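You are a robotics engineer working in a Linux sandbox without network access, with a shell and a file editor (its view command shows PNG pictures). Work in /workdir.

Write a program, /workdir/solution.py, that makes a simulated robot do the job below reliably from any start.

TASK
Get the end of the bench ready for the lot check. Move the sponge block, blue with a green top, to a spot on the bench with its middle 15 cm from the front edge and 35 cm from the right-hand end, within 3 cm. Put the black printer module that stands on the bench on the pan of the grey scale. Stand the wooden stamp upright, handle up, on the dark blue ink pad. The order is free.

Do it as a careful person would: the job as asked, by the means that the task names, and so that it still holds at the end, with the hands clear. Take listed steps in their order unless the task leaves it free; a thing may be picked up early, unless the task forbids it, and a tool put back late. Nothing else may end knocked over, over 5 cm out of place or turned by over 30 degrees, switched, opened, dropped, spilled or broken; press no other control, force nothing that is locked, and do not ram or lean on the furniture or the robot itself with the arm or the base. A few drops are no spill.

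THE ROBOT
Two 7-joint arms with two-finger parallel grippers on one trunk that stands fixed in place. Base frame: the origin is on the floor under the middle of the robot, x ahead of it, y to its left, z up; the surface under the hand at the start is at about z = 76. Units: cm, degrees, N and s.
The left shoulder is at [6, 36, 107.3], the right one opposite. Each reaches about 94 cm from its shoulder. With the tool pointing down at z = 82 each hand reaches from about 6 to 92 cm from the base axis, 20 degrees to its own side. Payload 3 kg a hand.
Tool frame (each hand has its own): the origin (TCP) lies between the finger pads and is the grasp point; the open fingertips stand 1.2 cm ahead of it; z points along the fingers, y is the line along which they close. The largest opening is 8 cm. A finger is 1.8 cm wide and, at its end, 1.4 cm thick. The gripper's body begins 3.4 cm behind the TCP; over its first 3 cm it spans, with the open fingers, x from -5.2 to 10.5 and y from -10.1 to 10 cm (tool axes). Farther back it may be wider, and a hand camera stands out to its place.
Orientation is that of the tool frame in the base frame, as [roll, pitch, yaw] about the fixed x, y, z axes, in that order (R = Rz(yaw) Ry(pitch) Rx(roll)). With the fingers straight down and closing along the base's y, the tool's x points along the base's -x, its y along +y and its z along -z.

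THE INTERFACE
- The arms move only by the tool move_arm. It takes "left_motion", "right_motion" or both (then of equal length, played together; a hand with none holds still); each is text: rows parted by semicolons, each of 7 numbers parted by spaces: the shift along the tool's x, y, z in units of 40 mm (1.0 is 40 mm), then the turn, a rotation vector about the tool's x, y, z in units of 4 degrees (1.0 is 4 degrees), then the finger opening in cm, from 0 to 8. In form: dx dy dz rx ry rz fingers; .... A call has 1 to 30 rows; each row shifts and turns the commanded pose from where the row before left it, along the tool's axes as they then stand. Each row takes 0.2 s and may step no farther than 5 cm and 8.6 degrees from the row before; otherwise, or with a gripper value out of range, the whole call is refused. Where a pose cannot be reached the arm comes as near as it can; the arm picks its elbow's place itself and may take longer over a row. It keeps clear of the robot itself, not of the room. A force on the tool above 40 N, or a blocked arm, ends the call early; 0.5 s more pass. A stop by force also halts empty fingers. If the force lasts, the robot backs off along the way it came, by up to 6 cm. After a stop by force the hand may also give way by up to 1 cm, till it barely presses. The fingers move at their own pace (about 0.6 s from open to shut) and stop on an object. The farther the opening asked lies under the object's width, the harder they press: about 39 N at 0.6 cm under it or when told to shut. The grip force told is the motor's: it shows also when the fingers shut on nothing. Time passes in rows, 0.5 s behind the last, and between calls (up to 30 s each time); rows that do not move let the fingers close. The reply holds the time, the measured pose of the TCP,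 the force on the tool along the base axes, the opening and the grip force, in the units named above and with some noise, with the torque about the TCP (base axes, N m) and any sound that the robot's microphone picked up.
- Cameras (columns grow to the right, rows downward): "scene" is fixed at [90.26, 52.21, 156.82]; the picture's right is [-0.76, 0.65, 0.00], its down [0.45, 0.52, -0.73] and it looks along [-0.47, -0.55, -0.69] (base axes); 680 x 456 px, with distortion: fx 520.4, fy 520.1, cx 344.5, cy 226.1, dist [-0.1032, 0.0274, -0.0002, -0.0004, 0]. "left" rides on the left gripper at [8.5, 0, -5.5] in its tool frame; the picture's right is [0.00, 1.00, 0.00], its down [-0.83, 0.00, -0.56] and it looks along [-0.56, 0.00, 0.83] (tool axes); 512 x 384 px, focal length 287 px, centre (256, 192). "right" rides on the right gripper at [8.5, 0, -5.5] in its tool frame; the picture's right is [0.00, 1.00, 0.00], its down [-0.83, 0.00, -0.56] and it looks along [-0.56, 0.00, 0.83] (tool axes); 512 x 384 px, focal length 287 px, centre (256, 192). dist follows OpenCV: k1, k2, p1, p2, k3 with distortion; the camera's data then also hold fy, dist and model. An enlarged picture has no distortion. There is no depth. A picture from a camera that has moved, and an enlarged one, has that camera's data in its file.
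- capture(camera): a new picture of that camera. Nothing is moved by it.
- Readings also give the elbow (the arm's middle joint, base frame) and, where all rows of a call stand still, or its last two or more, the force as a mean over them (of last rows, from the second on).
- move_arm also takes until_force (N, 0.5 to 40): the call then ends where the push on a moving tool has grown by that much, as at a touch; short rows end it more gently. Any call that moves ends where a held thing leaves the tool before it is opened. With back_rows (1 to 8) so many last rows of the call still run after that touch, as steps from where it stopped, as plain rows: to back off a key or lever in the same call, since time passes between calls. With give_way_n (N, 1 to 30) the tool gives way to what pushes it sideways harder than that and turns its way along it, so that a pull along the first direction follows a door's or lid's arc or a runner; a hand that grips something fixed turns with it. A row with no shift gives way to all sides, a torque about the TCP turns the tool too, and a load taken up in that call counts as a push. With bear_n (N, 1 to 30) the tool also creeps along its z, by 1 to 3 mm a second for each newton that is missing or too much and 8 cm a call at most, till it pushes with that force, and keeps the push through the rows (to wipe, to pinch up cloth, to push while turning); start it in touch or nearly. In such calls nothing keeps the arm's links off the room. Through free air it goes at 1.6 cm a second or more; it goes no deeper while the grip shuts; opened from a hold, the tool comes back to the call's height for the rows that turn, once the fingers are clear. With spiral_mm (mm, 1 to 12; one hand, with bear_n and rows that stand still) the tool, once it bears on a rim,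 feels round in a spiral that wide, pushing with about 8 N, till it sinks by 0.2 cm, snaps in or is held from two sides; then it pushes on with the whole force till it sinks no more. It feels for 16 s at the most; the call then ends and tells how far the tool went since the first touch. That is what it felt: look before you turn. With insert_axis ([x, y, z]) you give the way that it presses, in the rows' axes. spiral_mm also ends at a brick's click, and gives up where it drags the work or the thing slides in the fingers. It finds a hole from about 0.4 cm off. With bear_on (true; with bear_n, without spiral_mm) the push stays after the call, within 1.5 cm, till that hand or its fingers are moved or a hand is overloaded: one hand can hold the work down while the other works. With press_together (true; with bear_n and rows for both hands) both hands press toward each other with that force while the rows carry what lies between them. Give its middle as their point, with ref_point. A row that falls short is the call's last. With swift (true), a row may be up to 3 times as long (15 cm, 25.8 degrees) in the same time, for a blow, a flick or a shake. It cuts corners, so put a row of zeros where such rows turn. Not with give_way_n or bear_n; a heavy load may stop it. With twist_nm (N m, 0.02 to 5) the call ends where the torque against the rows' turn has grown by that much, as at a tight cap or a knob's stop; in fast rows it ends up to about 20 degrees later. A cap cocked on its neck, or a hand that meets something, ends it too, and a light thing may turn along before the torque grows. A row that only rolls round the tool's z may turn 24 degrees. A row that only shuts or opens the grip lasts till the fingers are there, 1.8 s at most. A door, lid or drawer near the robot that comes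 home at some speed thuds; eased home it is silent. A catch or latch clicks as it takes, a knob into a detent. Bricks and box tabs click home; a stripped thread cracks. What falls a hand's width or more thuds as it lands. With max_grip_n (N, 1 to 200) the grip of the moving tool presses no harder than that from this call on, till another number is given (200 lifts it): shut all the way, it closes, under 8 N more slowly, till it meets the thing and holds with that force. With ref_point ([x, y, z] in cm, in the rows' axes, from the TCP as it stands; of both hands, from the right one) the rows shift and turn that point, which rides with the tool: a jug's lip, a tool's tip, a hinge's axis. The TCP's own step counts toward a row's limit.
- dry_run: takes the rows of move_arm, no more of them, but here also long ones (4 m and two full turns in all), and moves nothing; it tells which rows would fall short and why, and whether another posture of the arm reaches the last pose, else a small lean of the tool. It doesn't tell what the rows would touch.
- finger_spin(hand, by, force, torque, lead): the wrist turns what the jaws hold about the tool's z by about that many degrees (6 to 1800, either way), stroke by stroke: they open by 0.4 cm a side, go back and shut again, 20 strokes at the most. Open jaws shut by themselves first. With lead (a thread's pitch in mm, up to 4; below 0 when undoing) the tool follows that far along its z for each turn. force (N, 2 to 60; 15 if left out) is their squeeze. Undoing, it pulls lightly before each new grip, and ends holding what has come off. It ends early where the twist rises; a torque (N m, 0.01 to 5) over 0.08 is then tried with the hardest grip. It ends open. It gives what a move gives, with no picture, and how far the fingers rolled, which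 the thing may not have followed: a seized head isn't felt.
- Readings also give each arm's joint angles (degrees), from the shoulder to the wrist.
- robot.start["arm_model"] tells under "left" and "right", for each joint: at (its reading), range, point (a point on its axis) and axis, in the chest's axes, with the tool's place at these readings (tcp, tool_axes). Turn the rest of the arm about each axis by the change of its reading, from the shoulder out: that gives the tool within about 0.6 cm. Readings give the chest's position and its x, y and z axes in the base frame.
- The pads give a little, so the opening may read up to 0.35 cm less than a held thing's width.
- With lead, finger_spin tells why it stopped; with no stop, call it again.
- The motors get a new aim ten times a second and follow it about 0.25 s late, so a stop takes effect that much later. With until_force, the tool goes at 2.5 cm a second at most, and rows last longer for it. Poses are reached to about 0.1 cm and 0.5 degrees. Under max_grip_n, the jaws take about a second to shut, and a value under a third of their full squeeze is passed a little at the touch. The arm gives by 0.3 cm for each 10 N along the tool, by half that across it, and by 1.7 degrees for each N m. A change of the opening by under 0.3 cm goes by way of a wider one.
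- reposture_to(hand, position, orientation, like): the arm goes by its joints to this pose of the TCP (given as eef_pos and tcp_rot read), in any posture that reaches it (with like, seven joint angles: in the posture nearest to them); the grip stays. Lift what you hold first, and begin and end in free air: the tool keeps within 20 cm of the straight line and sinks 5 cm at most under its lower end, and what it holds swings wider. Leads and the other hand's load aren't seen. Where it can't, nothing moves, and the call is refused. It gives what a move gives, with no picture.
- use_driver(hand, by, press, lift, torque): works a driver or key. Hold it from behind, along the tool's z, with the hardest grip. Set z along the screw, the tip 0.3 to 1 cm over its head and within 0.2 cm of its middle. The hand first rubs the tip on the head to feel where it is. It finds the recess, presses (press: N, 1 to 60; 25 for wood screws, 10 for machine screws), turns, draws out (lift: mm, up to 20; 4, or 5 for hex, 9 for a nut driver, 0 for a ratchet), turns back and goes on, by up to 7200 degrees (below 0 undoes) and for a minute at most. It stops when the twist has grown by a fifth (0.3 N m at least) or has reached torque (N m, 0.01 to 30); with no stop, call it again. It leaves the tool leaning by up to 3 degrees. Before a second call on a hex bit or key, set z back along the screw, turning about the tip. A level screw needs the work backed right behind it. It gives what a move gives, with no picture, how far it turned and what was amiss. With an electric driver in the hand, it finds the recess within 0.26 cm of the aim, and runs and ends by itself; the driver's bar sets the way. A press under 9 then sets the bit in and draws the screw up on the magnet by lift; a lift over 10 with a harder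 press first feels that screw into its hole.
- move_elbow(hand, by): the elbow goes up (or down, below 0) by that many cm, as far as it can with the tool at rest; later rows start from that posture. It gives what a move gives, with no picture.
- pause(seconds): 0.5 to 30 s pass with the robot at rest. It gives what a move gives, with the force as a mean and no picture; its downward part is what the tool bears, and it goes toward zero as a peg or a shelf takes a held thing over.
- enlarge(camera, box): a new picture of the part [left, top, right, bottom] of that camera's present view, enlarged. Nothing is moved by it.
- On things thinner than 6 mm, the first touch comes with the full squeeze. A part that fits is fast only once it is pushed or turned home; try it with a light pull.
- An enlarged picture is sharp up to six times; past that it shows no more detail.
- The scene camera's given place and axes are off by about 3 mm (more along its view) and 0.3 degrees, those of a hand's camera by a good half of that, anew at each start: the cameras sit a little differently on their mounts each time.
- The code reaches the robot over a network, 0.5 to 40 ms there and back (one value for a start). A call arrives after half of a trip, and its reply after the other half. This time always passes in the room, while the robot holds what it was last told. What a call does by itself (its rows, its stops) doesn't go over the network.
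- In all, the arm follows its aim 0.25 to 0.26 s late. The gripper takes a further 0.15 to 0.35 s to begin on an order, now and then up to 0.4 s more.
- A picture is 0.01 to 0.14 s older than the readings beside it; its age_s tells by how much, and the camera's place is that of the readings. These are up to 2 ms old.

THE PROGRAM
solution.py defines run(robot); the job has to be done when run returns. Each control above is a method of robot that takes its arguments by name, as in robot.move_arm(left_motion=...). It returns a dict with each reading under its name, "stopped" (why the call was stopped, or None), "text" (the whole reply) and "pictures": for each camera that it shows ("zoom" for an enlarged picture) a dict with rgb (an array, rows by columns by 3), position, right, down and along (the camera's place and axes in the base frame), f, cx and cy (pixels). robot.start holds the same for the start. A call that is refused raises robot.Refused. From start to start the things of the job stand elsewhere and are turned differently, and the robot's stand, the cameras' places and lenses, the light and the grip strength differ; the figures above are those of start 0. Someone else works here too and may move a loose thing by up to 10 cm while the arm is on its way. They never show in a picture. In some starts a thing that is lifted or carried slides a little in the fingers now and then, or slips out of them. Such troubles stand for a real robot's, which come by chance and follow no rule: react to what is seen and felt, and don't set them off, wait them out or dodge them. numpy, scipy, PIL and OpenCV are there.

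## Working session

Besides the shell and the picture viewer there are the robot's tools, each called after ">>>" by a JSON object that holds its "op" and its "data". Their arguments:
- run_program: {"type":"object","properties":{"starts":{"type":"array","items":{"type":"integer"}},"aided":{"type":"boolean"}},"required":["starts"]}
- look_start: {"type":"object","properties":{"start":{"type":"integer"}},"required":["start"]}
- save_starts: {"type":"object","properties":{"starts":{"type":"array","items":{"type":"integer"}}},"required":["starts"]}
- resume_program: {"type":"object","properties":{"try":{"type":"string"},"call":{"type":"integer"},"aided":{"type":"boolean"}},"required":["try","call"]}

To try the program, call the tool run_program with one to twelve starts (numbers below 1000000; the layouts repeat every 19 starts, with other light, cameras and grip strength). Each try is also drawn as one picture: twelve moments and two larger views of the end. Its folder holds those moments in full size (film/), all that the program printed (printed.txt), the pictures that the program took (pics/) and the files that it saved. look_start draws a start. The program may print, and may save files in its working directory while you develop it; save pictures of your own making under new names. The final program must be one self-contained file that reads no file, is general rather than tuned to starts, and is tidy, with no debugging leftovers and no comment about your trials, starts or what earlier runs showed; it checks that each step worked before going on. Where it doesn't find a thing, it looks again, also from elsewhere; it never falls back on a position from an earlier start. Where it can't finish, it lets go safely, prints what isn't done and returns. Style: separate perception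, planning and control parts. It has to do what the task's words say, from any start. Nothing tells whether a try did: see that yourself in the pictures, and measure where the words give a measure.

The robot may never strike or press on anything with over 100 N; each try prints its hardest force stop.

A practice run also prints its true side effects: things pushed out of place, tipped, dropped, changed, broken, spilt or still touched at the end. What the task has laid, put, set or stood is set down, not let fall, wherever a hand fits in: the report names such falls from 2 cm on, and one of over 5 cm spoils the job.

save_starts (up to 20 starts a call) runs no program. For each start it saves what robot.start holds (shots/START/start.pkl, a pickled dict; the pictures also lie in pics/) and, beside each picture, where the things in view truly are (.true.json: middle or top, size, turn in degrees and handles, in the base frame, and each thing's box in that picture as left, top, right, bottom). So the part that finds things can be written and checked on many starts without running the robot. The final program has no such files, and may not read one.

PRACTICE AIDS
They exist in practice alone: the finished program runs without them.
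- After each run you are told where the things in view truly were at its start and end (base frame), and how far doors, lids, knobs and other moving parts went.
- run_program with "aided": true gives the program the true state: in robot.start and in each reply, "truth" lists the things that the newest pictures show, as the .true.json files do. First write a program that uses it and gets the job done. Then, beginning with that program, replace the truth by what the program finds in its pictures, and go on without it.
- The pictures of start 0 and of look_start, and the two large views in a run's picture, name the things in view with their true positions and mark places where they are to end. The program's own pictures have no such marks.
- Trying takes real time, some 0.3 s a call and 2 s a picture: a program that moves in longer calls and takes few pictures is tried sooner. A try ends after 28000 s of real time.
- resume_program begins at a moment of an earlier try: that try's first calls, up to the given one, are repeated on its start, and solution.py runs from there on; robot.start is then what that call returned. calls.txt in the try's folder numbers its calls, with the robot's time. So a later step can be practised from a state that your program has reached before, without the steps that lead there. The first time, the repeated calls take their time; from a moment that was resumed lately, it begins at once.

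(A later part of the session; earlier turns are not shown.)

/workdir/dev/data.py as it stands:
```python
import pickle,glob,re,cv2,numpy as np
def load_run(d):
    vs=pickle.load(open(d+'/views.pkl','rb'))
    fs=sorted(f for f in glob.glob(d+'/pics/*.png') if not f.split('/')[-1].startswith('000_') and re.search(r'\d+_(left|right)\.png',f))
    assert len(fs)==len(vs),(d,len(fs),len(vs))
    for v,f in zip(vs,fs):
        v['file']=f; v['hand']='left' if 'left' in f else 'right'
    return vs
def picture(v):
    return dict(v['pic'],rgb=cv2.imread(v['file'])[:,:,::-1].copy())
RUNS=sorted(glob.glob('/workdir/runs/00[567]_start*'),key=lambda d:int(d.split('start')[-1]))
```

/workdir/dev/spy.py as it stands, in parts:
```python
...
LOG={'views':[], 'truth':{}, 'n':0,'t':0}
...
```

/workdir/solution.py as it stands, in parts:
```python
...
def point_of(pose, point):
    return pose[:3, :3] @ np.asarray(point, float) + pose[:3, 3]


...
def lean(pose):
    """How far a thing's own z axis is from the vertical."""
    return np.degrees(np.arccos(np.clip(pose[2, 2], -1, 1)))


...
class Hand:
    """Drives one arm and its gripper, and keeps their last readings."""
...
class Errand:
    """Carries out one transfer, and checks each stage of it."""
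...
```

>>> {"op": "run_program", "data": {"starts": [140,141,142,143,144,145,146,147,148,149]}}

```text
start 140: the program ran to its end; ended at 343 s after 132 calls; force stops 0; side effects: none; picture: runs/040_start140/film.png
truly, at the start (base frame, cm): sponge middle [64.2, 32.1, 77.6]; packing end top [55.0, 20.0, 76.0], turned -90.0 degrees; tested printer module middle [36.2, 24.8, 77.6], turned -80.0 degrees; kitchen scale pan top [58.8, -25.0, 77.8], turned -90.0 degrees; rubber stamp middle [84.0, -8.2, 79.9], turned 91.0 degrees; ink pad middle [74.5, -1.7, 76.6], turned -177.0 degrees; spray bottle trigger middle [83.3, 25.4, 98.5], turned to -0.0 degrees (shut 0.0, open 20.0); spray bottle middle [82.0, 22.0, 89.5], turned -110.0 degrees; kitchen scale middle [57.0, -25.0, 76.9], turned -90.0 degrees; lot card middle [63.0, 8.0, 76.0], turned -86.0 degrees; anti-static brush middle [67.9, 42.3, 77.0], turned -10.0 degrees; kitchen scale tare button middle [48.4, -30.5, 77.9], slid to -0.0 (shut 0.0, open 0.2); emergency stop button middle [73.5, 62.0, 83.8], slid to 0.0 (shut 0.0, open 0.7); reject bin middle [53.5, 61.0, 78.7], turned -90.0 degrees
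truly, at the end (base frame, cm): sponge middle [33.1, -5.3, 77.6]; packing end top [55.0, 20.0, 76.0], turned -90.0 degrees; tested printer module middle [58.9, -25.2, 79.4], turned -135.0 degrees; kitchen scale pan top [58.8, -25.0, 77.8], turned -90.0 degrees; rubber stamp middle [74.4, -2.3, 81.1], turned 175.0 degrees; ink pad middle [74.5, -1.7, 76.6], turned -177.0 degrees; reject bin middle [53.5, 61.0, 78.7], turned -90.0 degrees
truly, parts that move: spray bottle trigger turns from 0 (shut) to 20 (open) degrees: -0 at the start, -0 to -0 on the way, -0 at the end; kitchen scale tare button slides from 0 (shut) to 2 (open) mm: -0 at the start, -0 to -0 on the way, -0 at the end; emergency stop button slides from 0 (shut) to 7 (open) mm: 0 at the start, 0 to 0 on the way, 0 at the end; lamp switch turns from -11 (shut) to 11 (open) degrees: 11 at the start, 11 to 11 on the way, 11 at the end; belt speed dial turns from -70 (shut) to 70 (open) degrees: 0 at the start, 0 to 0 on the way, 0 at the end; board belt switch turns from -11 (shut) to 11 (open) degrees: -11 at the start, -11 to -11 on the way, -11 at the end
The module needs another look: stopped in row 12 (right hand): the held thing left the tool; the commanded pose is now the measured one
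The module needs another look: stopped in row 13 (left hand): the held thing left the tool; the commanded pose is now the measured one
The bench is ready for the lot check.

start 141: the program ran to its end; ended at 379 s after 147 calls; force stops 0; side effects: none; picture: runs/040_start141/film.png
truly, at the start (base frame, cm): sponge middle [55.5, 33.8, 77.6]; packing end top [55.0, 20.0, 76.0], turned -90.0 degrees; tested printer module middle [58.7, 22.3, 77.6], turned -77.0 degrees; kitchen scale pan top [58.8, -25.0, 77.8], turned -90.0 degrees; rubber stamp middle [80.6, -1.6, 79.9], turned -134.0 degrees; ink pad middle [47.3, -7.3, 76.6], turned 126.0 degrees; kitchen scale middle [57.0, -25.0, 76.9], turned -90.0 degrees; kitchen scale tare button middle [48.4, -30.5, 77.9], slid to -0.0 (shut 0.0, open 0.2); spray bottle trigger middle [83.3, 25.4, 98.5], turned to -0.0 degrees (shut 0.0, open 20.0); spray bottle middle [82.0, 22.0, 89.5], turned -110.0 degrees; lot card middle [63.0, 8.0, 76.0], turned -86.0 degrees; anti-static brush middle [67.9, 42.3, 77.0], turned -10.0 degrees
truly, at the end (base frame, cm): sponge middle [32.2, -5.3, 77.6]; packing end top [55.0, 20.0, 76.0], turned -90.0 degrees; tested printer module middle [58.4, -25.0, 79.4], turned -120.0 degrees; kitchen scale pan top [58.8, -25.0, 77.8], turned -90.0 degrees; rubber stamp middle [46.9, -7.9, 81.1], turned 156.0 degrees; ink pad middle [47.3, -7.3, 76.6], turned 126.0 degrees; reject bin middle [53.5, 61.0, 78.7], turned -90.0 degrees
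truly, parts that move: kitchen scale tare button slides from 0 (shut) to 2 (open) mm: -0 at the start, -0 to -0 on the way, -0 at the end; spray bottle trigger turns from 0 (shut) to 20 (open) degrees: -0 at the start, -0 to -0 on the way, -0 at the end; emergency stop button slides from 0 (shut) to 7 (open) mm: 0 at the start, 0 to 0 on the way, 0 at the end; lamp switch turns from -11 (shut) to 11 (open) degrees: 11 at the start, 11 to 11 on the way, 11 at the end; belt speed dial turns from -70 (shut) to 70 (open) degrees: 0 at the start, 0 to 0 on the way, 0 at the end; board belt switch turns from -11 (shut) to 11 (open) degrees: -11 at the start, -11 to -11 on the way, -11 at the end
The module needs another look: it slipped out of the fingers
The stamp needs another look: it slides in the fingers
The stamp needs another look: it is not in view
The bench is ready for the lot check.

start 142: the program ran to its end; ended at 295 s after 110 calls; force stops 0; side effects: none; picture: runs/040_start142/film.png
truly, at the start (base frame, cm): sponge middle [60.0, 45.4, 77.6]; packing end top [60.0, 25.0, 76.0], turned -90.0 degrees; tested printer module middle [43.9, 25.8, 77.6], turned 11.0 degrees; kitchen scale pan top [63.8, -20.0, 77.8], turned -90.0 degrees; rubber stamp middle [71.0, 1.7, 79.9], turned -89.0 degrees; ink pad middle [48.9, 14.2, 76.6], turned 55.0 degrees; kitchen scale middle [62.0, -20.0, 76.9], turned -90.0 degrees; kitchen scale tare button middle [53.4, -25.5, 77.9], slid to -0.0 (shut 0.0, open 0.2); anti-static brush middle [72.8, 47.3, 77.0], turned -10.0 degrees; reject bin middle [58.5, 66.0, 78.7], turned -90.0 degrees; lot card middle [68.0, 13.0, 76.0], turned -86.0 degrees; spray bottle trigger middle [88.3, 30.4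, 98.5], turned to -0.0 degrees (shut 0.0, open 20.0); spray bottle middle [87.0, 27.0, 89.5], turned -110.0 degrees; lamp switch middle [78.3, 71.2, 82.4], turned to 11.0 degrees (shut -11.0, open 11.0); belt speed dial middle [78.3, 74.8, 82.9], turned to 0.0 degrees (shut -70.0, open 70.0)
truly, at the end (base frame, cm): sponge middle [38.4, -0.4, 77.6]; packing end top [60.0, 25.0, 76.0], turned -90.0 degrees; tested printer module middle [63.9, -20.3, 79.4], turned -30.0 degrees; kitchen scale pan top [63.8, -20.0, 77.8], turned -90.0 degrees; rubber stamp middle [48.5, 13.7, 81.1], turned -127.0 degrees; ink pad middle [48.9, 14.2, 76.6], turned 55.0 degrees
truly, parts that move: kitchen scale tare button slides from 0 (shut) to 2 (open) mm: -0 at the start, -0 to -0 on the way, -0 at the end; spray bottle trigger turns from 0 (shut) to 20 (open) degrees: -0 at the start, -0 to -0 on the way, -0 at the end; lamp switch turns from -11 (shut) to 11 (open) degrees: 11 at the start, 11 to 11 on the way, 11 at the end; belt speed dial turns from -70 (shut) to 70 (open) degrees: 0 at the start, 0 to 0 on the way, 0 at the end
The module needs another look: it slipped out of the fingers
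The bench is ready for the lot check.

start 143: the program ran to its end; ended at 505 s after 197 calls; force stops 0; side effects: stamp tipped; picture: runs/040_start143/film.png
truly, at the start (base frame, cm): sponge middle [48.9, 25.0, 77.6]; packing end top [65.0, 25.0, 76.0], turned -90.0 degrees; tested printer module middle [38.8, 12.2, 77.6], turned 164.0 degrees; kitchen scale pan top [68.8, -20.0, 77.8], turned -90.0 degrees; rubber stamp middle [82.0, -4.1, 79.9], turned 64.0 degrees; ink pad middle [68.0, 0.7, 76.6], turned 5.0 degrees; kitchen scale tare button middle [58.4, -25.5, 77.9], slid to -0.0 (shut 0.0, open 0.2); kitchen scale middle [67.0, -20.0, 76.9], turned -90.0 degrees; lot card middle [73.0, 13.0, 76.0], turned -86.0 degrees; anti-static brush middle [77.9, 47.3, 77.0], turned -10.0 degrees; spray bottle trigger middle [93.3, 30.4, 98.5], turned to -0.0 degrees (shut 0.0, open 20.0); spray bottle middle [92.0, 27.0, 89.5], turned -110.0 degrees
truly, at the end (base frame, cm): sponge middle [43.1, -0.1, 77.6]; packing end top [65.0, 25.0, 76.0], turned -90.0 degrees; tested printer module middle [68.8, -20.0, 79.4], turned 120.0 degrees; kitchen scale pan top [68.8, -20.0, 77.8], turned -90.0 degrees; rubber stamp middle [90.8, -8.0, 77.6], turned 60.0 degrees; ink pad middle [68.0, 0.7, 76.6], turned 5.0 degrees
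truly, parts that move: kitchen scale tare button slides from 0 (shut) to 2 (open) mm: -0 at the start, -0 to -0 on the way, -0 at the end; spray bottle trigger turns from 0 (shut) to 20 (open) degrees: -0 at the start, -0 to -0 on the way, -0 at the end
The stamp needs another look: it slipped out of the fingers
The stamp needs another look: stopped in row 8 (right hand): the held thing left the tool; the commanded pose is now the measured one
The stamp needs another look: it slipped out of the fingers
The stamp needs another look: it slipped out of the fingers
The stamp needs another look: it does not lie as it was seen
The stamp needs another look: it does not lie as it was seen
Not done: the stamp does not stand on the ink pad

start 144: the program ran to its end; ended at 229 s after 87 calls; force stops 0; side effects: none; picture: runs/040_start144/film.png
truly, at the start (base frame, cm): sponge middle [50.5, 38.8, 77.6]; packing end top [55.0, 20.0, 76.0], turned -90.0 degrees; tested printer module middle [48.9, 15.8, 77.6], turned -72.0 degrees; kitchen scale pan top [58.8, -25.0, 77.8], turned -90.0 degrees; rubber stamp middle [77.3, -9.3, 79.9], turned -175.0 degrees; ink pad middle [47.7, -3.1, 76.6], turned 73.0 degrees; kitchen scale middle [57.0, -25.0, 76.9], turned -90.0 degrees; spray bottle trigger middle [83.3, 25.4, 98.5], turned to -0.0 degrees (shut 0.0, open 20.0); kitchen scale tare button middle [48.4, -30.5, 77.9], slid to -0.0 (shut 0.0, open 0.2); spray bottle middle [82.0, 22.0, 89.5], turned -110.0 degrees; anti-static brush middle [67.9, 42.3, 77.0], turned -10.0 degrees; lot card middle [63.0, 8.0, 76.0], turned -86.0 degrees; reject bin middle [53.5, 61.0, 78.7], turned -90.0 degrees
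truly, at the end (base frame, cm): sponge middle [32.6, -5.7, 77.6]; packing end top [55.0, 20.0, 76.0], turned -90.0 degrees; tested printer module middle [58.6, -25.2, 79.4], turned -120.0 degrees; kitchen scale pan top [58.8, -25.0, 77.8], turned -90.0 degrees; rubber stamp middle [47.5, -3.2, 81.1], turned -108.0 degrees; ink pad middle [47.7, -3.1, 76.6], turned 73.0 degrees; reject bin middle [53.5, 61.0, 78.7], turned -90.0 degrees
truly, parts that move: spray bottle trigger turns from 0 (shut) to 20 (open) degrees: -0 at the start, -0 to -0 on the way, -0 at the end; kitchen scale tare button slides from 0 (shut) to 2 (open) mm: -0 at the start, -0 to -0 on the way, -0 at the end
The bench is ready for the lot check.

start 145: the program ran to its end; ended at 229 s after 91 calls; force stops 0; side effects: none; picture: runs/040_start145/film.png
truly, at the start (base frame, cm): sponge middle [58.4, 33.8, 77.6]; packing end top [65.0, 20.0, 76.0], turned -90.0 degrees; tested printer module middle [47.8, 22.1, 77.6], turned 49.0 degrees; kitchen scale pan top [68.8, -25.0, 77.8], turned -90.0 degrees; rubber stamp middle [91.1, 9.5, 79.9], turned -169.0 degrees; ink pad middle [59.8, -1.5, 76.6], turned 95.0 degrees; kitchen scale tare button middle [58.4, -30.5, 77.9], slid to -0.0 (shut 0.0, open 0.2); kitchen scale middle [67.0, -25.0, 76.9], turned -90.0 degrees; lot card middle [73.0, 8.0, 76.0], turned -86.0 degrees; anti-static brush middle [77.9, 42.3, 77.0], turned -10.0 degrees; spray bottle trigger middle [93.3, 25.4, 98.5], turned to -0.0 degrees (shut 0.0, open 20.0); spray bottle middle [92.0, 22.0, 89.5], turned -110.0 degrees
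truly, at the end (base frame, cm): sponge middle [42.9, -5.7, 77.6]; packing end top [65.0, 20.0, 76.0], turned -90.0 degrees; tested printer module middle [68.7, -25.2, 79.4], turned 0.0 degrees; kitchen scale pan top [68.8, -25.0, 77.8], turned -90.0 degrees; rubber stamp middle [59.7, -1.6, 81.1], turned -99.0 degrees; ink pad middle [59.8, -1.5, 76.6], turned 95.0 degrees
truly, parts that move: kitchen scale tare button slides from 0 (shut) to 2 (open) mm: -0 at the start, -0 to -0 on the way, -0 at the end; spray bottle trigger turns from 0 (shut) to 20 (open) degrees: -0 at the start, -0 to -0 on the way, -0 at the end
The bench is ready for the lot check.

start 146: the program ran to its end; ended at 273 s after 105 calls; force stops 0; side effects: none; picture: runs/040_start146/film.png
truly, at the start (base frame, cm): sponge middle [49.6, 22.5, 77.6]; packing end top [60.0, 20.0, 76.0], turned -90.0 degrees; tested printer module middle [46.1, 34.2, 77.6], turned 67.0 degrees; kitchen scale pan top [63.8, -25.0, 77.8], turned -90.0 degrees; rubber stamp middle [83.0, -9.8, 79.9], turned 71.0 degrees; ink pad middle [61.8, -3.9, 76.6], turned 136.0 degrees; kitchen scale tare button middle [53.4, -30.5, 77.9], slid to -0.0 (shut 0.0, open 0.2); kitchen scale middle [62.0, -25.0, 76.9], turned -90.0 degrees; lot card middle [68.0, 8.0, 76.0], turned -86.0 degrees; spray bottle trigger middle [88.3, 25.4, 98.5], turned to -0.0 degrees (shut 0.0, open 20.0); anti-static brush middle [72.9, 42.3, 77.0], turned -10.0 degrees; spray bottle middle [87.0, 22.0, 89.5], turned -110.0 degrees
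truly, at the end (base frame, cm): sponge middle [37.9, -4.5, 77.6]; packing end top [60.0, 20.0, 76.0], turned -90.0 degrees; tested printer module middle [63.5, -24.7, 79.4], turned 75.0 degrees; kitchen scale pan top [63.8, -25.0, 77.8], turned -90.0 degrees; rubber stamp middle [61.7, -3.5, 81.1], turned 140.0 degrees; ink pad middle [61.8, -3.9, 76.6], turned 136.0 degrees
truly, parts that move: kitchen scale tare button slides from 0 (shut) to 2 (open) mm: -0 at the start, -0 to -0 on the way, -0 at the end; spray bottle trigger turns from 0 (shut) to 20 (open) degrees: -0 at the start, -0 to -0 on the way, -0 at the end
The module needs another look: it does not lie as it was seen
The bench is ready for the lot check.

start 147: the program ran to its end; ended at 342 s after 131 calls; force stops 0; side effects: none; picture: runs/040_start147/film.png
truly, at the start (base frame, cm): sponge middle [67.0, 24.2, 77.6]; packing end top [65.0, 20.0, 76.0], turned -90.0 degrees; tested printer module middle [54.6, 23.6, 77.6], turned 103.0 degrees; kitchen scale pan top [68.8, -25.0, 77.8], turned -90.0 degrees; rubber stamp middle [85.2, 1.3, 79.9], turned -159.0 degrees; ink pad middle [58.4, -8.5, 76.6], turned 51.0 degrees; kitchen scale tare button middle [58.4, -30.5, 77.9], slid to -0.0 (shut 0.0, open 0.2); kitchen scale middle [67.0, -25.0, 76.9], turned -90.0 degrees; anti-static brush middle [77.9, 42.3, 77.0], turned -10.0 degrees; lot card middle [73.0, 8.0, 76.0], turned -86.0 degrees; reject bin middle [63.5, 61.0, 78.7], turned -90.0 degrees; spray bottle trigger middle [93.3, 25.4, 98.5], turned to -0.0 degrees (shut 0.0, open 20.0); spray bottle middle [92.0, 22.0, 89.5], turned -110.0 degrees
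truly, at the end (base frame, cm): sponge middle [43.3, -5.4, 77.6]; packing end top [65.0, 20.0, 76.0], turned -90.0 degrees; tested printer module middle [68.8, -24.8, 79.4], turned 75.0 degrees; kitchen scale pan top [68.8, -25.0, 77.8], turned -90.0 degrees; rubber stamp middle [58.1, -8.5, 81.1], turned -121.0 degrees; ink pad middle [58.4, -8.5, 76.6], turned 51.0 degrees
truly, parts that move: kitchen scale tare button slides from 0 (shut) to 2 (open) mm: -0 at the start, -0 to -0 on the way, -0 at the end; spray bottle trigger turns from 0 (shut) to 20 (open) degrees: -0 at the start, -0 to -0 on the way, -0 at the end; emergency stop button slides from 0 (shut) to 7 (open) mm: 0 at the start, 0 to 0 on the way, 0 at the end
The module needs another look: it slipped out of the fingers
The module needs another look: stopped in row 14 (right hand): the held thing left the tool; the commanded pose is now the measured one
The bench is ready for the lot check.

start 148: the program ran to its end; ended at 231 s after 88 calls; force stops 0; side effects: none; picture: runs/040_start148/film.png
truly, at the start (base frame, cm): sponge middle [73.7, 28.2, 77.6]; packing end top [65.0, 25.0, 76.0], turned -90.0 degrees; tested printer module middle [37.6, 15.7, 77.6], turned -168.0 degrees; kitchen scale pan top [68.8, -20.0, 77.8], turned -90.0 degrees; rubber stamp middle [73.0, -5.4, 79.9], turned 34.0 degrees; ink pad middle [58.1, 2.8, 76.6], turned 29.0 degrees; kitchen scale tare button middle [58.4, -25.5, 77.9], slid to -0.0 (shut 0.0, open 0.2); kitchen scale middle [67.0, -20.0, 76.9], turned -90.0 degrees; lot card middle [73.0, 13.0, 76.0], turned -86.0 degrees; anti-static brush middle [77.9, 47.3, 77.0], turned -10.0 degrees; spray bottle trigger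 middle [93.3, 30.4, 98.5], turned to -0.0 degrees (shut 0.0, open 20.0); spray bottle middle [92.0, 27.0, 89.5], turned -110.0 degrees; reject bin middle [63.5, 66.0, 78.7], turned -90.0 degrees
truly, at the end (base frame, cm): sponge middle [43.1, -0.1, 77.6]; packing end top [65.0, 25.0, 76.0], turned -90.0 degrees; tested printer module middle [68.6, -20.1, 79.4], turned 149.0 degrees; kitchen scale pan top [68.8, -20.0, 77.8], turned -90.0 degrees; rubber stamp middle [58.2, 2.8, 81.1], turned 31.0 degrees; ink pad middle [58.1, 2.8, 76.6], turned 29.0 degrees
truly, parts that move: kitchen scale tare button slides from 0 (shut) to 2 (open) mm: -0 at the start, -0 to -0 on the way, -0 at the end; spray bottle trigger turns from 0 (shut) to 20 (open) degrees: -0 at the start, -0 to -0 on the way, -0 at the end
The bench is ready for the lot check.

start 149: the program ran to its end; ended at 217 s after 88 calls; force stops 0; side effects: none; picture: runs/040_start149/film.png
truly, at the start (base frame, cm): sponge middle [63.7, 24.4, 77.6]; packing end top [55.0, 20.0, 76.0], turned -90.0 degrees; tested printer module middle [45.1, -5.8, 77.6], turned -173.0 degrees; kitchen scale pan top [58.8, -25.0, 77.8], turned -90.0 degrees; rubber stamp middle [82.1, 11.5, 79.9], turned -12.0 degrees; ink pad middle [60.3, -8.9, 76.6], turned -95.0 degrees; kitchen scale tare button middle [48.4, -30.5, 77.9], slid to -0.0 (shut 0.0, open 0.2); kitchen scale middle [57.0, -25.0, 76.9], turned -90.0 degrees; spray bottle trigger middle [83.3, 25.4, 98.5], turned to -0.0 degrees (shut 0.0, open 20.0); lot card middle [63.0, 8.0, 76.0], turned -86.0 degrees; spray bottle middle [82.0, 22.0, 89.5], turned -110.0 degrees; anti-static brush middle [67.9, 42.3,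 77.0], turned -10.0 degrees
truly, at the end (base frame, cm): sponge middle [32.4, -5.0, 77.6]; packing end top [55.0, 20.0, 76.0], turned -90.0 degrees; tested printer module middle [58.7, -25.2, 79.4], turned 165.0 degrees; kitchen scale pan top [58.8, -25.0, 77.8], turned -90.0 degrees; rubber stamp middle [59.9, -8.8, 81.1], turned -80.0 degrees; ink pad middle [60.3, -8.9, 76.6], turned -95.0 degrees; reject bin middle [53.5, 61.0, 78.7], turned -90.0 degrees
truly, parts that move: kitchen scale tare button slides from 0 (shut) to 2 (open) mm: -0 at the start, -0 to -0 on the way, -0 at the end; spray bottle trigger turns from 0 (shut) to 20 (open) degrees: -0 at the start, -0 to -0 on the way, -0 at the end; emergency stop button slides from 0 (shut) to 7 (open) mm: 0 at the start, 0 to 0 on the way, 0 at the end
The bench is ready for the lot check.
```

View /workdir/runs/040_start143/film.png

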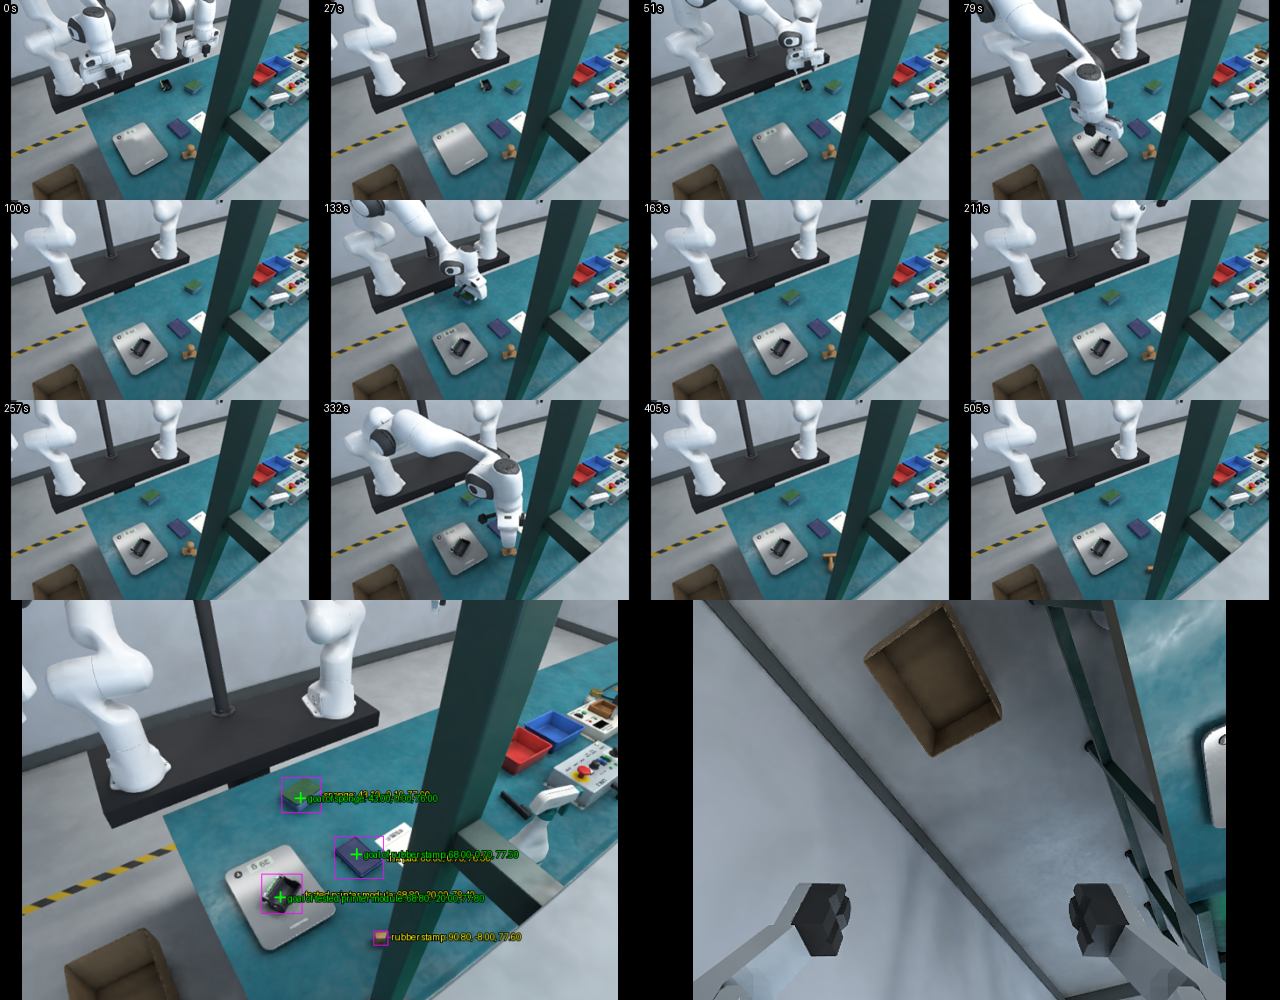

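```bash
cd /workdir/runs/040_start143; ls; ls pics | tr '\n' ' '; cut -c1-230 calls.txt | sed -n 60,200p
```

```text
calls.txt
film
film.png
pics
printed.txt
solution.py
000_left.json 000_left.png 000_right.json 000_right.png 000_scene.json 000_scene.png 009_left.json 009_left.png 011_left.json 011_left.png 017_right.json 017_right.png 019_right.json 019_right.png 025_right.json 025_right.png 027_right.json 027_right.png 034_right.json 034_right.png 041_right.json 041_right.png 043_right.json 043_right.png 046_right.json 046_right.png 050_left.json 050_left.png 052_left.json 052_left.png 058_right.json 058_right.png 060_right.json 060_right.png 073_right.json 073_right.png 075_right.json 075_right.png 077_right.json 077_right.png 081_left.json 081_left.png 083_left.json 083_left.png 088_right.json 088_right.png 090_right.json 090_right.png 097_right.json 097_right.png 099_right.json 099_right.png 102_right.json 102_right.png 105_left.json 105_left.png 108_left.json 108_left.png 112_right.json 112_right.png 114_right.json 114_right.png 122_right.json 122_right.png 124_right.json 124_right.png 126_right.json 126_right.png 131_left.json 131_left.png 133_left.json 133_left.png 137_right.json 137_right.png 139_right.json 139_right.png 146_right.json 146_right.png 148_right.json 148_right.png 150_right.json 150_right.png 154_left.json 154_left.png 157_left.json 157_left.png 161_right.json 161_right.png 163_right.json 163_right.png 169_right.json 169_right.png 172_right.json 172_right.png 174_right.json 174_right.png 178_left.json 178_left.png 180_left.json 180_left.png 184_right.json 184_right.png 186_right.json 186_right.png 188_right.json 188_right.png 192_left.json 192_left.png 194_left.json 194_left.png 199_right.json 199_right.png 201_right.json 201_right.png 204_right.json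 204_right.png 208_left.json 208_left.png 210_left.json 210_left.png 214_right.json 214_right.png 216_right.json 216_right.png 220_left.json 220_left.png 222_left.json 222_left.png 226_right.json 226_right.png 228_right.json 228_right.png 232_left.json 232_left.png 234_left.json 234_left.png 60 156.9 s move_arm
61 156.9 s capture
62 159.3 s move_arm
63 159.3 s capture
64 163.2 s move_arm
65 178.1 s move_arm
66 178.1 s capture
67 180.5 s move_arm
68 180.5 s capture
69 184.3 s move_arm
70 186.6 s move_arm
71 188.9 s move_arm
72 191.4 s move_arm
73 194.1 s move_arm
74 194.1 s capture
75 198.4 s move_arm
76 198.5 s capture
77 200.8 s move_arm
78 200.8 s capture
79 204.8 s move_arm
80 209.1 s move_arm
81 209.1 s capture
82 211.5 s move_arm
83 211.5 s capture
84 215.4 s move_arm
85 228.6 s move_arm
86 228.6 s capture
87 231.0 s move_arm
88 231.0 s capture
89 234.7 s move_arm
90 237.0 s move_arm
91 239.1 s move_arm
92 241.3 s move_arm
93 243.8 s move_arm
94 246.6 s move_arm
95 246.6 s capture
96 250.7 s move_arm
97 250.7 s capture
98 253.0 s move_arm
99 253.0 s capture
100 257.0 s move_arm
101 257.7 s reposture_to
102 262.0 s move_arm
103 262.1 s capture
104 264.4 s move_arm
105 264.4 s capture
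106 268.4 s move_arm
107 281.8 s move_arm
108 281.8 s capture
109 284.4 s move_arm
110 284.4 s capture
111 288.0 s move_arm
112 290.3 s move_arm
113 292.4 s move_arm
114 295.1 s move_arm
115 297.8 s move_arm
116 297.9 s capture
117 302.1 s move_arm
118 302.1 s capture
119 304.4 s move_arm
120 304.4 s capture
121 308.4 s move_arm
122 309.1 s reposture_to
123 313.4 s move_arm
124 313.4 s capture
125 315.7 s move_arm
126 315.8 s capture
127 319.7 s move_arm
128 332.4 s move_arm
129 332.4 s capture
130 334.8 s move_arm
131 334.8 s capture
132 338.3 s move_arm
133 340.8 s move_arm
134 343.0 s move_arm
135 345.5 s move_arm
136 348.2 s move_arm
137 348.2 s capture
138 352.5 s move_arm
139 352.5 s capture
140 354.8 s move_arm
141 354.8 s capture
142 358.8 s move_arm
143 359.5 s reposture_to
144 363.9 s move_arm
145 363.9 s capture
146 366.2 s move_arm
147 366.2 s capture
148 370.2 s move_arm
149 383.3 s move_arm
150 383.3 s capture
151 387.7 s move_arm
152 387.7 s capture
153 390.0 s move_arm
154 390.0 s capture
155 394.0 s move_arm
156 394.7 s reposture_to
157 399.0 s move_arm
158 399.0 s capture
159 401.4 s move_arm
160 401.4 s capture
161 405.3 s move_arm
162 417.9 s move_arm
163 418.6 s move_arm
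164 418.6 s capture
165 425.0 s move_arm
166 425.0 s capture
167 427.3 s move_arm
168 427.4 s capture
169 431.3 s move_arm
170 432.0 s reposture_to
171 436.3 s move_arm
172 436.4 s capture
173 438.7 s move_arm
174 438.7 s capture
175 442.7 s move_arm
176 456.3 s move_arm
177 456.3 s capture
178 458.6 s move_arm
179 458.6 s capture
180 462.6 s move_arm
181 463.3 s reposture_to
182 467.6 s move_arm
183 467.6 s capture
184 470.0 s move_arm
185 470.0 s capture
186 473.9 s move_arm
187 487.4 s move_arm
188 487.4 s capture
189 489.7 s move_arm
190 489.8 s capture
191 493.7 s move_arm
192 494.4 s reposture_to
193 498.8 s move_arm
194 498.8 s capture
195 501.1 s move_arm
196 501.1 s capture
197 505.1 s move_arm
```

```bash
cd /workdir; python - <<'E'
import cv2, numpy as np
d='runs/040_start143/pics/'
ns=['088','090','097','112','114','122','137','139','146','161','163','169','184','199','214']
ims=[]
for n in ns:
    im=cv2.imread(d+n+'_right.png'); cv2.putText(im,n,(5,25),0,0.8,(0,255,255),2); ims.append(cv2.resize(im,(427,320)))
cv2.imwrite('dev/o.png',np.vstack([np.hstack(ims[i:i+3]) for i in range(0,15,3)]))
E
cat dev/lib.py; cat dev/offline.py; cat dev/spy.py; cat runs/040_start143/pics/090_right.json
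```

```text
import pickle, json, glob, sys, time, numpy as np
src=''.join(open(f).read() for f in sorted(glob.glob('/workdir/src/[0-9]_*.py')))
exec(compile(src,'solution','exec'),globals())
NAMES={'sponge':'sponge','tested printer module':'module','rubber stamp':'stamp','ink pad':'pad','kitchen scale':'scale','spray bottle':'bottle','anti-static brush':'brush'}
exec(open('/workdir/dev/truthscene.py').read())
def load_start(s):
    st=pickle.load(open(f'/workdir/shots/{s}/start.pkl','rb')); sc=Scene()
    for cam in ['scene','left','right']: truth_into(sc,json.load(open(f'/workdir/shots/{s}/pics/000_{cam}.true.json'))['things'])
    if 'bottle' not in sc.things: sc.things['bottle']=sc.corner@shift(64,62)@turn('z',-110)@shift(.35)
    return st,sc
from data import *
exec(open('/workdir/dev/show.py').read())
exec(open('/workdir/dev/shim.py').read())
import sys, json, numpy as np
from PIL import Image
sys.path.insert(0,'/workdir')
exec(''.join(open(f).read() for f in sorted(__import__('glob').glob('/workdir/src/[0-9]_*.py'))))
CAM=np.eye(4); CAM[:3,:3]=np.array([[0,1,0],[-0.829,0,-0.559],[-0.559,0,0.829]]).T; CAM[:3,3]=(8.5,0,-5.5)
def load_view(path,width=8.0):
    j=json.load(open(path[:-4]+'.json')); j['rgb']=np.array(Image.open(path).convert('RGB'))
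    c=np.eye(4); c[:3,:3]=np.array([j['right'],j['down'],j['along']]).T; c[:3,3]=j['position']
    tool=c@np.linalg.inv(CAM)
    return View(j,tool,width),tool
exec(open('/workdir/dev/shim.py').read())


# ---- development logging only ----
import pickle
NAMES={'sponge':'sponge','tested printer module':'module','rubber stamp':'stamp','ink pad':'pad','kitchen scale':'scale','spray bottle':'bottle'}
LOG={'views':[], 'truth':{}, 'n':0,'t':0}
class Spy:
    def __init__(s,r): s.r=r; s.start=r.start; s.Refused=r.Refused
    def __getattr__(s,k):
        f=getattr(s.r,k)
        def g(**kw):
            o=f(**kw); LOG['n']+=1; LOG['t']=o.get('t',LOG['t']); LOG['last']=o if 't' in o else LOG['last']
            if k=='capture' and o.get('truth'):
                LOG['truth'].update({NAMES[t['name']]:t for t in o['truth'] if t['name'] in NAMES})
            if k=='capture':
                h=kw['camera']; LOG['views'].append(dict(n=LOG['n'],hand=h,tool=shift(*LOG['last'][h+'_eef_pos'])@turn('xyz',LOG['last'][h+'_tcp_rot']),width=LOG['last'][h+'_gripper_width'],truth=o.get('truth'),pic={a:b for a,b in o['pictures'][h].items() if a!='rgb'}))
            if k=='reposture_to' and VERBOSE: print('  [%d] REPOSTURE'%LOG['n'])
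            if o.get('stopped') and 'changed by as much' not in o['stopped']: print('  [%d t=%.0f]'%(LOG['n'],o['t']),o['stopped'][:90])
            return o
        return g
def _e(n,p):
    t=LOG['truth'].get(n)
    if p is None: return n+':None'
    if not t: return '%s:%s/%.0f'%(n,middle_of(n,p).round(1).tolist(),lean(p))
    return '%s:%.1f/%.0f-%.0f'%(n,np.linalg.norm((middle_of(n,p)-t['centre'])[:2]),lean(p),t.get('tilt') or 0)
def _wrap(cls,name,after):
    f=getattr(cls,name)
    def g(self,*a,**k):
        r=f(self,*a,**k); after(self,r,*a); return r
    setattr(cls,name,g)
VERBOSE=True
if VERBOSE:
    _wrap(Job,'survey',lambda s,r:print('[%d t=%.0f] survey'%(LOG['n'],LOG['t']),*[_e(n,s.scene.things.get(n)) for n in ('module','sponge','stamp','pad','scale','bottle')],'todo',s.undone()))
    _wrap(Errand,'sight',lambda s,r:print('  [%d] sight'%LOG['n'],_e(s.name,r)))
    _wrap(Hand,'grip',lambda s,r,n:print('  [%d] grip'%LOG['n'],s.name,s.width,'tilt %.0f'%(180-lean(s.pose))))
    _wrap(Hand,'lower_to_touch',lambda s,r,h:print('  [%d] touch'%LOG['n'],r,'%.2f'%(s.pose[2,3]-h),s.width))
    _wrap(Job,'run',lambda s,r:print('joints',*[np.degrees(h.joints).round().tolist() for h in s.hands]))
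_wrap(Errand,'support_has_moved',lambda s,r:r and print('  [%d] SUPPORT MOVED'%LOG['n'],_e(SUPPORT[s.name],s.scene.things[SUPPORT[s.name]])))
_wrap(Job,'look_from',lambda s,r,v:(v is MORE_VIEWPOINTS or len(r)!=4) and print('  [%d] views'%LOG['n'],len(r),v is MORE_VIEWPOINTS))
_run=run
def run(robot):
    try: _run(Spy(robot))
    finally: pickle.dump(LOG['views'],open('views.pkl','wb'))
{"position": [73.82, -8.97, 91.48], "right": [-0.4959, 0.8683, 0.0025], "down": [0.6516, 0.3703, 0.6621], "along": [0.5739, 0.3299, -0.7495], "f": 287.2, "cx": 256.0, "cy": 192.0, "age_s": 0.04}
```

View /workdir/dev/o.png

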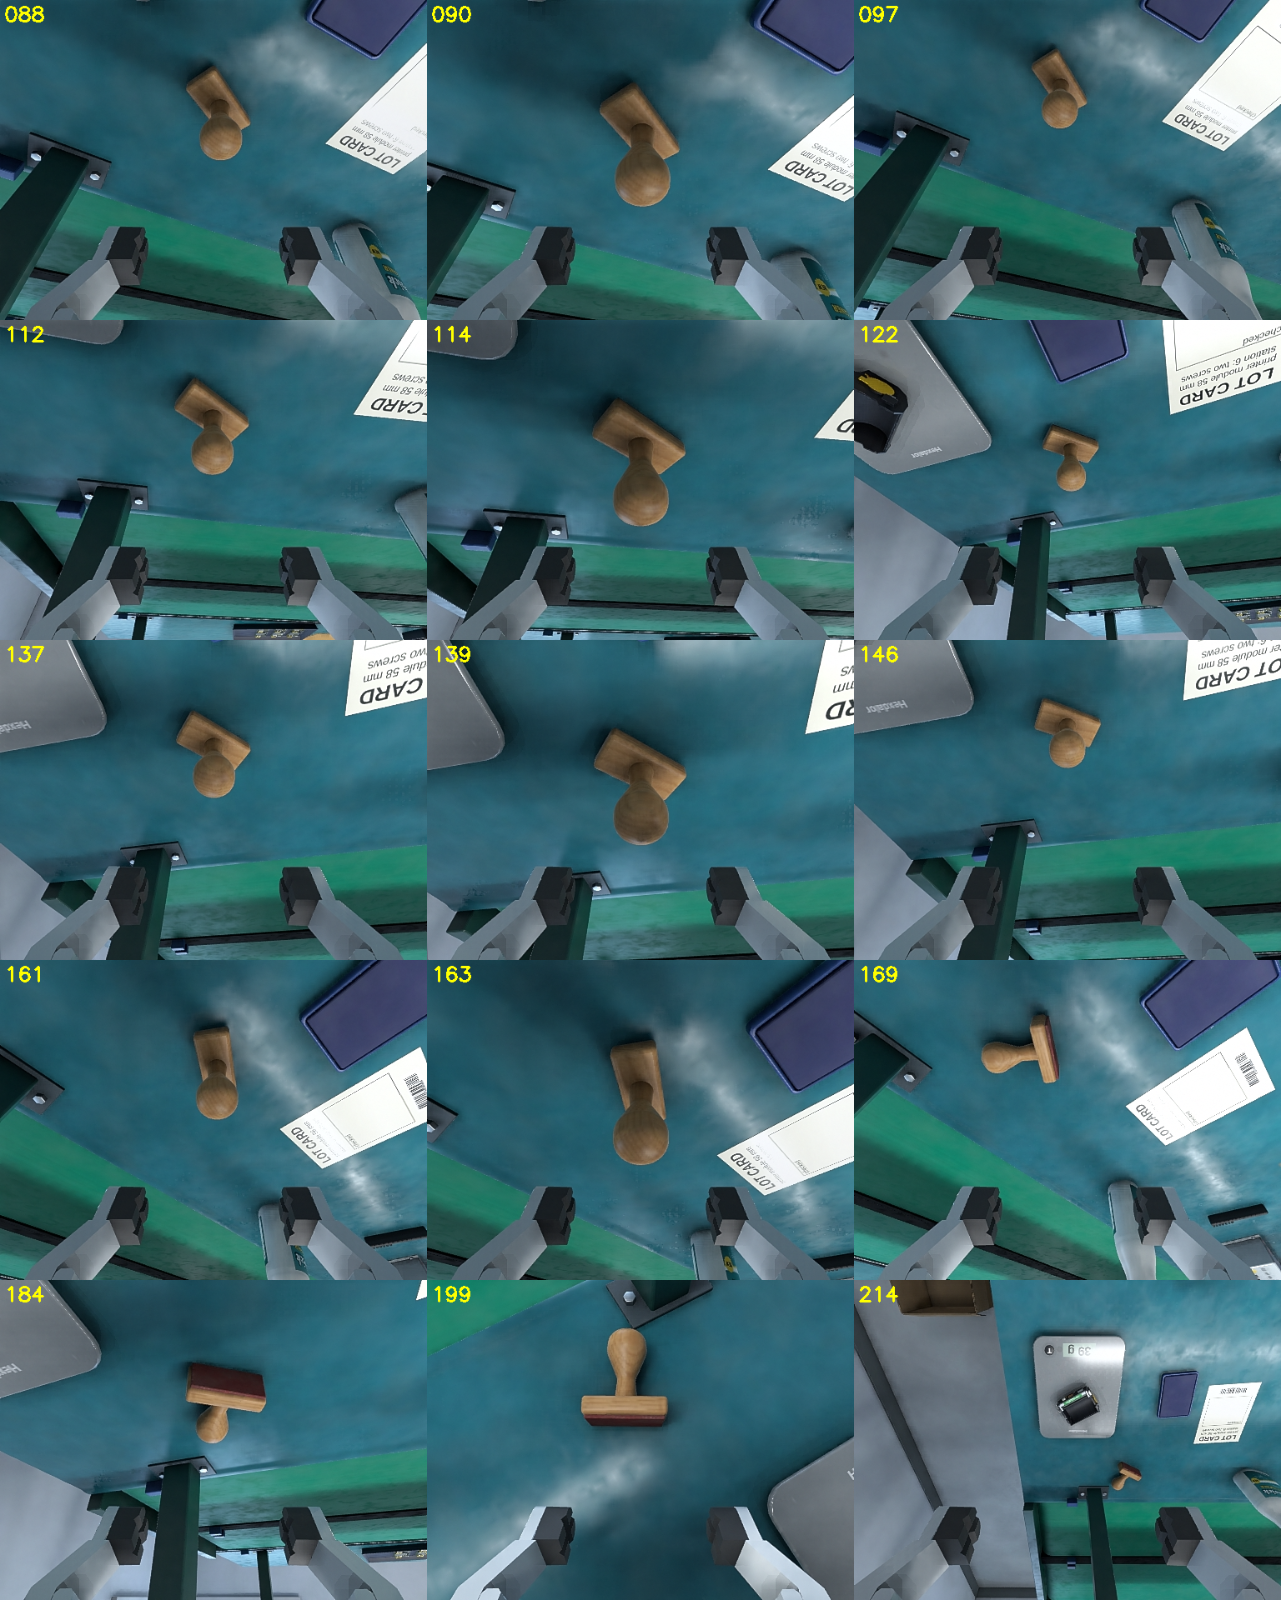

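```bash
cd /workdir; cat > dev/griplog.py <<'E'

_read=Hand.read
def _r(s,reply):
    _read(s,reply)
    if s.fingers==0.0 : print('     w %.2f ff %.1f pos %s F %s T %s %s'%(s.width,reply[s.name+'_finger_force'],reply[s.name+'_eef_pos'],reply[s.name+'_force'],reply[s.name+'_torque'],[l for l in reply['text'].splitlines() if 'sound' in l.lower() or 'hear' in l.lower()]))
Hand.read=_r
_take=Errand.take
def _t(s):
    t=LOG['truth'].get(s.name)
    if t and s.name=='stamp':
        knob=np.array(t['centre'])+(0,0,2.2)
        print('   knob in tool frame',point_of(np.linalg.inv(s.grasp),knob).round(2),'tilt %.0f'%(180-lean(s.grasp)), 'true',t['centre'],t.get('tilt'))
    _take(s)
Errand.take=_t
E
(cat src/[0-9]_*.py; cat dev/spy.py dev/griplog.py) > solution.py; python -c "import solution"
```

```text
(no output)
```

>>> {"op": "run_program", "data": {"starts": [143], "aided": true}}

```text
start 143: the program ran to its end; ended at 308 s after 123 calls; force stops 0; side effects: none; picture: runs/041_start143/film.png
truly, at the start (base frame, cm): sponge middle [48.9, 25.0, 77.6]; packing end top [65.0, 25.0, 76.0], turned -90.0 degrees; tested printer module middle [38.8, 12.2, 77.6], turned 164.0 degrees; kitchen scale pan top [68.8, -20.0, 77.8], turned -90.0 degrees; rubber stamp middle [82.0, -4.1, 79.9], turned 64.0 degrees; ink pad middle [68.0, 0.7, 76.6], turned 5.0 degrees; kitchen scale tare button middle [58.4, -25.5, 77.9], slid to -0.0 (shut 0.0, open 0.2); kitchen scale middle [67.0, -20.0, 76.9], turned -90.0 degrees; lot card middle [73.0, 13.0, 76.0], turned -86.0 degrees; anti-static brush middle [77.9, 47.3, 77.0], turned -10.0 degrees; spray bottle trigger middle [93.3, 30.4, 98.5], turned to -0.0 degrees (shut 0.0, open 20.0); spray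 bottle middle [92.0, 27.0, 89.5], turned -110.0 degrees
truly, at the end (base frame, cm): sponge middle [43.3, -0.1, 77.6]; packing end top [65.0, 25.0, 76.0], turned -90.0 degrees; tested printer module middle [68.8, -20.1, 79.4], turned 120.0 degrees; kitchen scale pan top [68.8, -20.0, 77.8], turned -90.0 degrees; rubber stamp middle [67.9, 0.5, 81.1], turned 9.0 degrees; ink pad middle [68.0, 0.7, 76.6], turned 5.0 degrees
truly, parts that move: kitchen scale tare button slides from 0 (shut) to 2 (open) mm: -0 at the start, -0 to -0 on the way, -0 at the end; spray bottle trigger turns from 0 (shut) to 20 (open) degrees: -0 at the start, -0 to -0 on the way, -0 at the end
ey module:0.3/0-0 sponge:0.4/0-0 stamp:0.2/0-0 pad:0.2/0-0 scale:0.1/0-0 bottle:[91.6, 26.5, 91.0]/0 todo ['module', 'sponge', 'stamp']
  [52] sight module:0.2/0-0
  [54] sight module:0.1/0-0
     w 5.72 ff 23.5 pos [47.86, 2.62, 77.82] F [-0.7, -0.1, -1.3] T [0.01, 0.03, 0.01] []
  [56] grip right 5.72 tilt 0
     w 5.72 ff 23.3 pos [47.81, 2.57, 81.86] F [-0.4, 0.4, 0.1] T [0.01, 0.01, -0.03] []
     w 5.72 ff 23.1 pos [68.8, -20.11, 81.74] F [0.1, -0.1, -0.7] T [-0.02, -0.02, 0.0] []
     w 5.72 ff 23.0 pos [68.83, -20.16, 80.65] F [0.1, 0.9, -0.6] T [0.03, 0.03, 0.01] []
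     w 5.72 ff 22.9 pos [68.93, -20.16, 79.63] F [0.1, -0.3, 1.0] T [0.02, 0.05, -0.02] []
  [61] touch True 0.01 5.72
  [64] sight module:0.1/0-0
[74 t=187] survey module:0.1/0-0 sponge:0.4/0-0 stamp:0.2/0-0 pad:0.2/0-0 scale:0.2/0-0 bottle:[91.5, 26.5, 91.0]/0 todo ['sponge', 'stamp']
  [77] sight sponge:0.1/0-0
  [79] sight sponge:0.1/0-0
     w 4.90 ff 4.9 pos [49.04, 25.04, 77.88] F [-0.5, 0.3, 0.8] T [0.02, 0.02, -0.01] []
  [81] grip right 4.9 tilt 0
     w 4.74 ff 5.5 pos [48.99, 25.04, 81.89] F [1.1, 0.4, 0.7] T [-0.02, -0.05, -0.01] []
     w 4.74 ff 5.6 pos [43.23, -0.11, 81.9] F [-0.9, 0.0, -0.5] T [-0.01, 0.0, 0.0] []
     w 4.74 ff 4.6 pos [43.22, -0.11, 78.96] F [-0.7, -0.3, 0.5] T [0.0, -0.02, 0.01] []
     w 4.74 ff 4.9 pos [43.28, -0.11, 77.75] F [-1.3, 0.3, 0.6] T [-0.01, 0.0, 0.01] []
  [85] touch True -0.13 4.74
  [88] sight sponge:0.1/0-0
[98 t=248] survey module:0.1/0-0 sponge:0.1/0-0 stamp:0.2/0-0 pad:0.2/0-0 scale:0.2/0-0 bottle:0.8/0-0 todo ['stamp']
  [100] sight stamp:0.3/0-0
  [102] sight stamp:0.2/0-0
   knob in tool frame [ 0.19  0.   -0.02] tilt 8 true [82.0, -4.1, 79.9] 0
     w 3.00 ff 23.0 pos [82.18, -3.98, 82.11] F [-0.8, 0.0, 0.0] T [0.01, 0.01, 0.0] []
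  [104] grip right 3.0 tilt 7
     w 3.00 ff 22.7 pos [82.15, -4.0, 86.1] F [0.2, -0.2, -0.3] T [0.0, 0.03, -0.02] []
     w 2.99 ff 22.7 pos [68.07, 0.43, 86.08] F [0.6, -0.4, -0.3] T [0.0, 0.0, 0.03] []
     w 2.99 ff 23.1 pos [68.03, 0.45, 84.26] F [0.1, 0.6, -1.0] T [0.02, -0.02, -0.01] []
     w 2.99 ff 22.5 pos [68.07, 0.47, 83.38] F [0.4, -0.2, 0.3] T [0.02, 0.0, 0.02] []
  [109] touch True 0.07 2.99
  [112] sight stamp:0.2/0-0
  [118] REPOSTURE
[123 t=308] survey module:0.1/0-0 sponge:0.1/0-0 stamp:0.2/0-0 pad:0.2/0-0 scale:0.2/0-0 bottle:0.7/0-0 todo []
joints [-23.0, -47.0, -13.0, 147.0, -10.0, 80.0, 0.0] [-24.0, -47.0, -12.0, 147.0, -9.0, 79.0, -0.0]
The bench is ready for the lot check.
```

```bash
cd /workdir; cat > dev/probe4.py <<'E'
import numpy as np
def show(r):
    print('t',r.get('t'),'w',r['right_gripper_width'],'ff',r['right_finger_force'],r['right_eef_pos'],r['right_tcp_rot'],r['right_force'],r['right_torque'],r.get('stopped'))
def run(robot):
    show(robot.start)
    print([ (t['name'],t['centre'],t.get('tilt')) for t in robot.start.get('truth',[]) if 'stamp' in t['name']])
    r=robot.capture(camera='right')
    print([ (t['name'],t['centre'],t.get('tilt')) for t in r.get('truth',[]) if 'stamp' in t['name']])
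    for i in range(8):
        r=robot.move_arm(right_motion='0 0 -0.125 0 0 0 0'); show(r)
    r=robot.capture(camera='right')
    print([ (t['name'],t['centre'],t.get('tilt')) for t in r.get('truth',[]) if 'stamp' in t['name']])
E
cp dev/probe4.py solution.py
```

```text
(no output)
```

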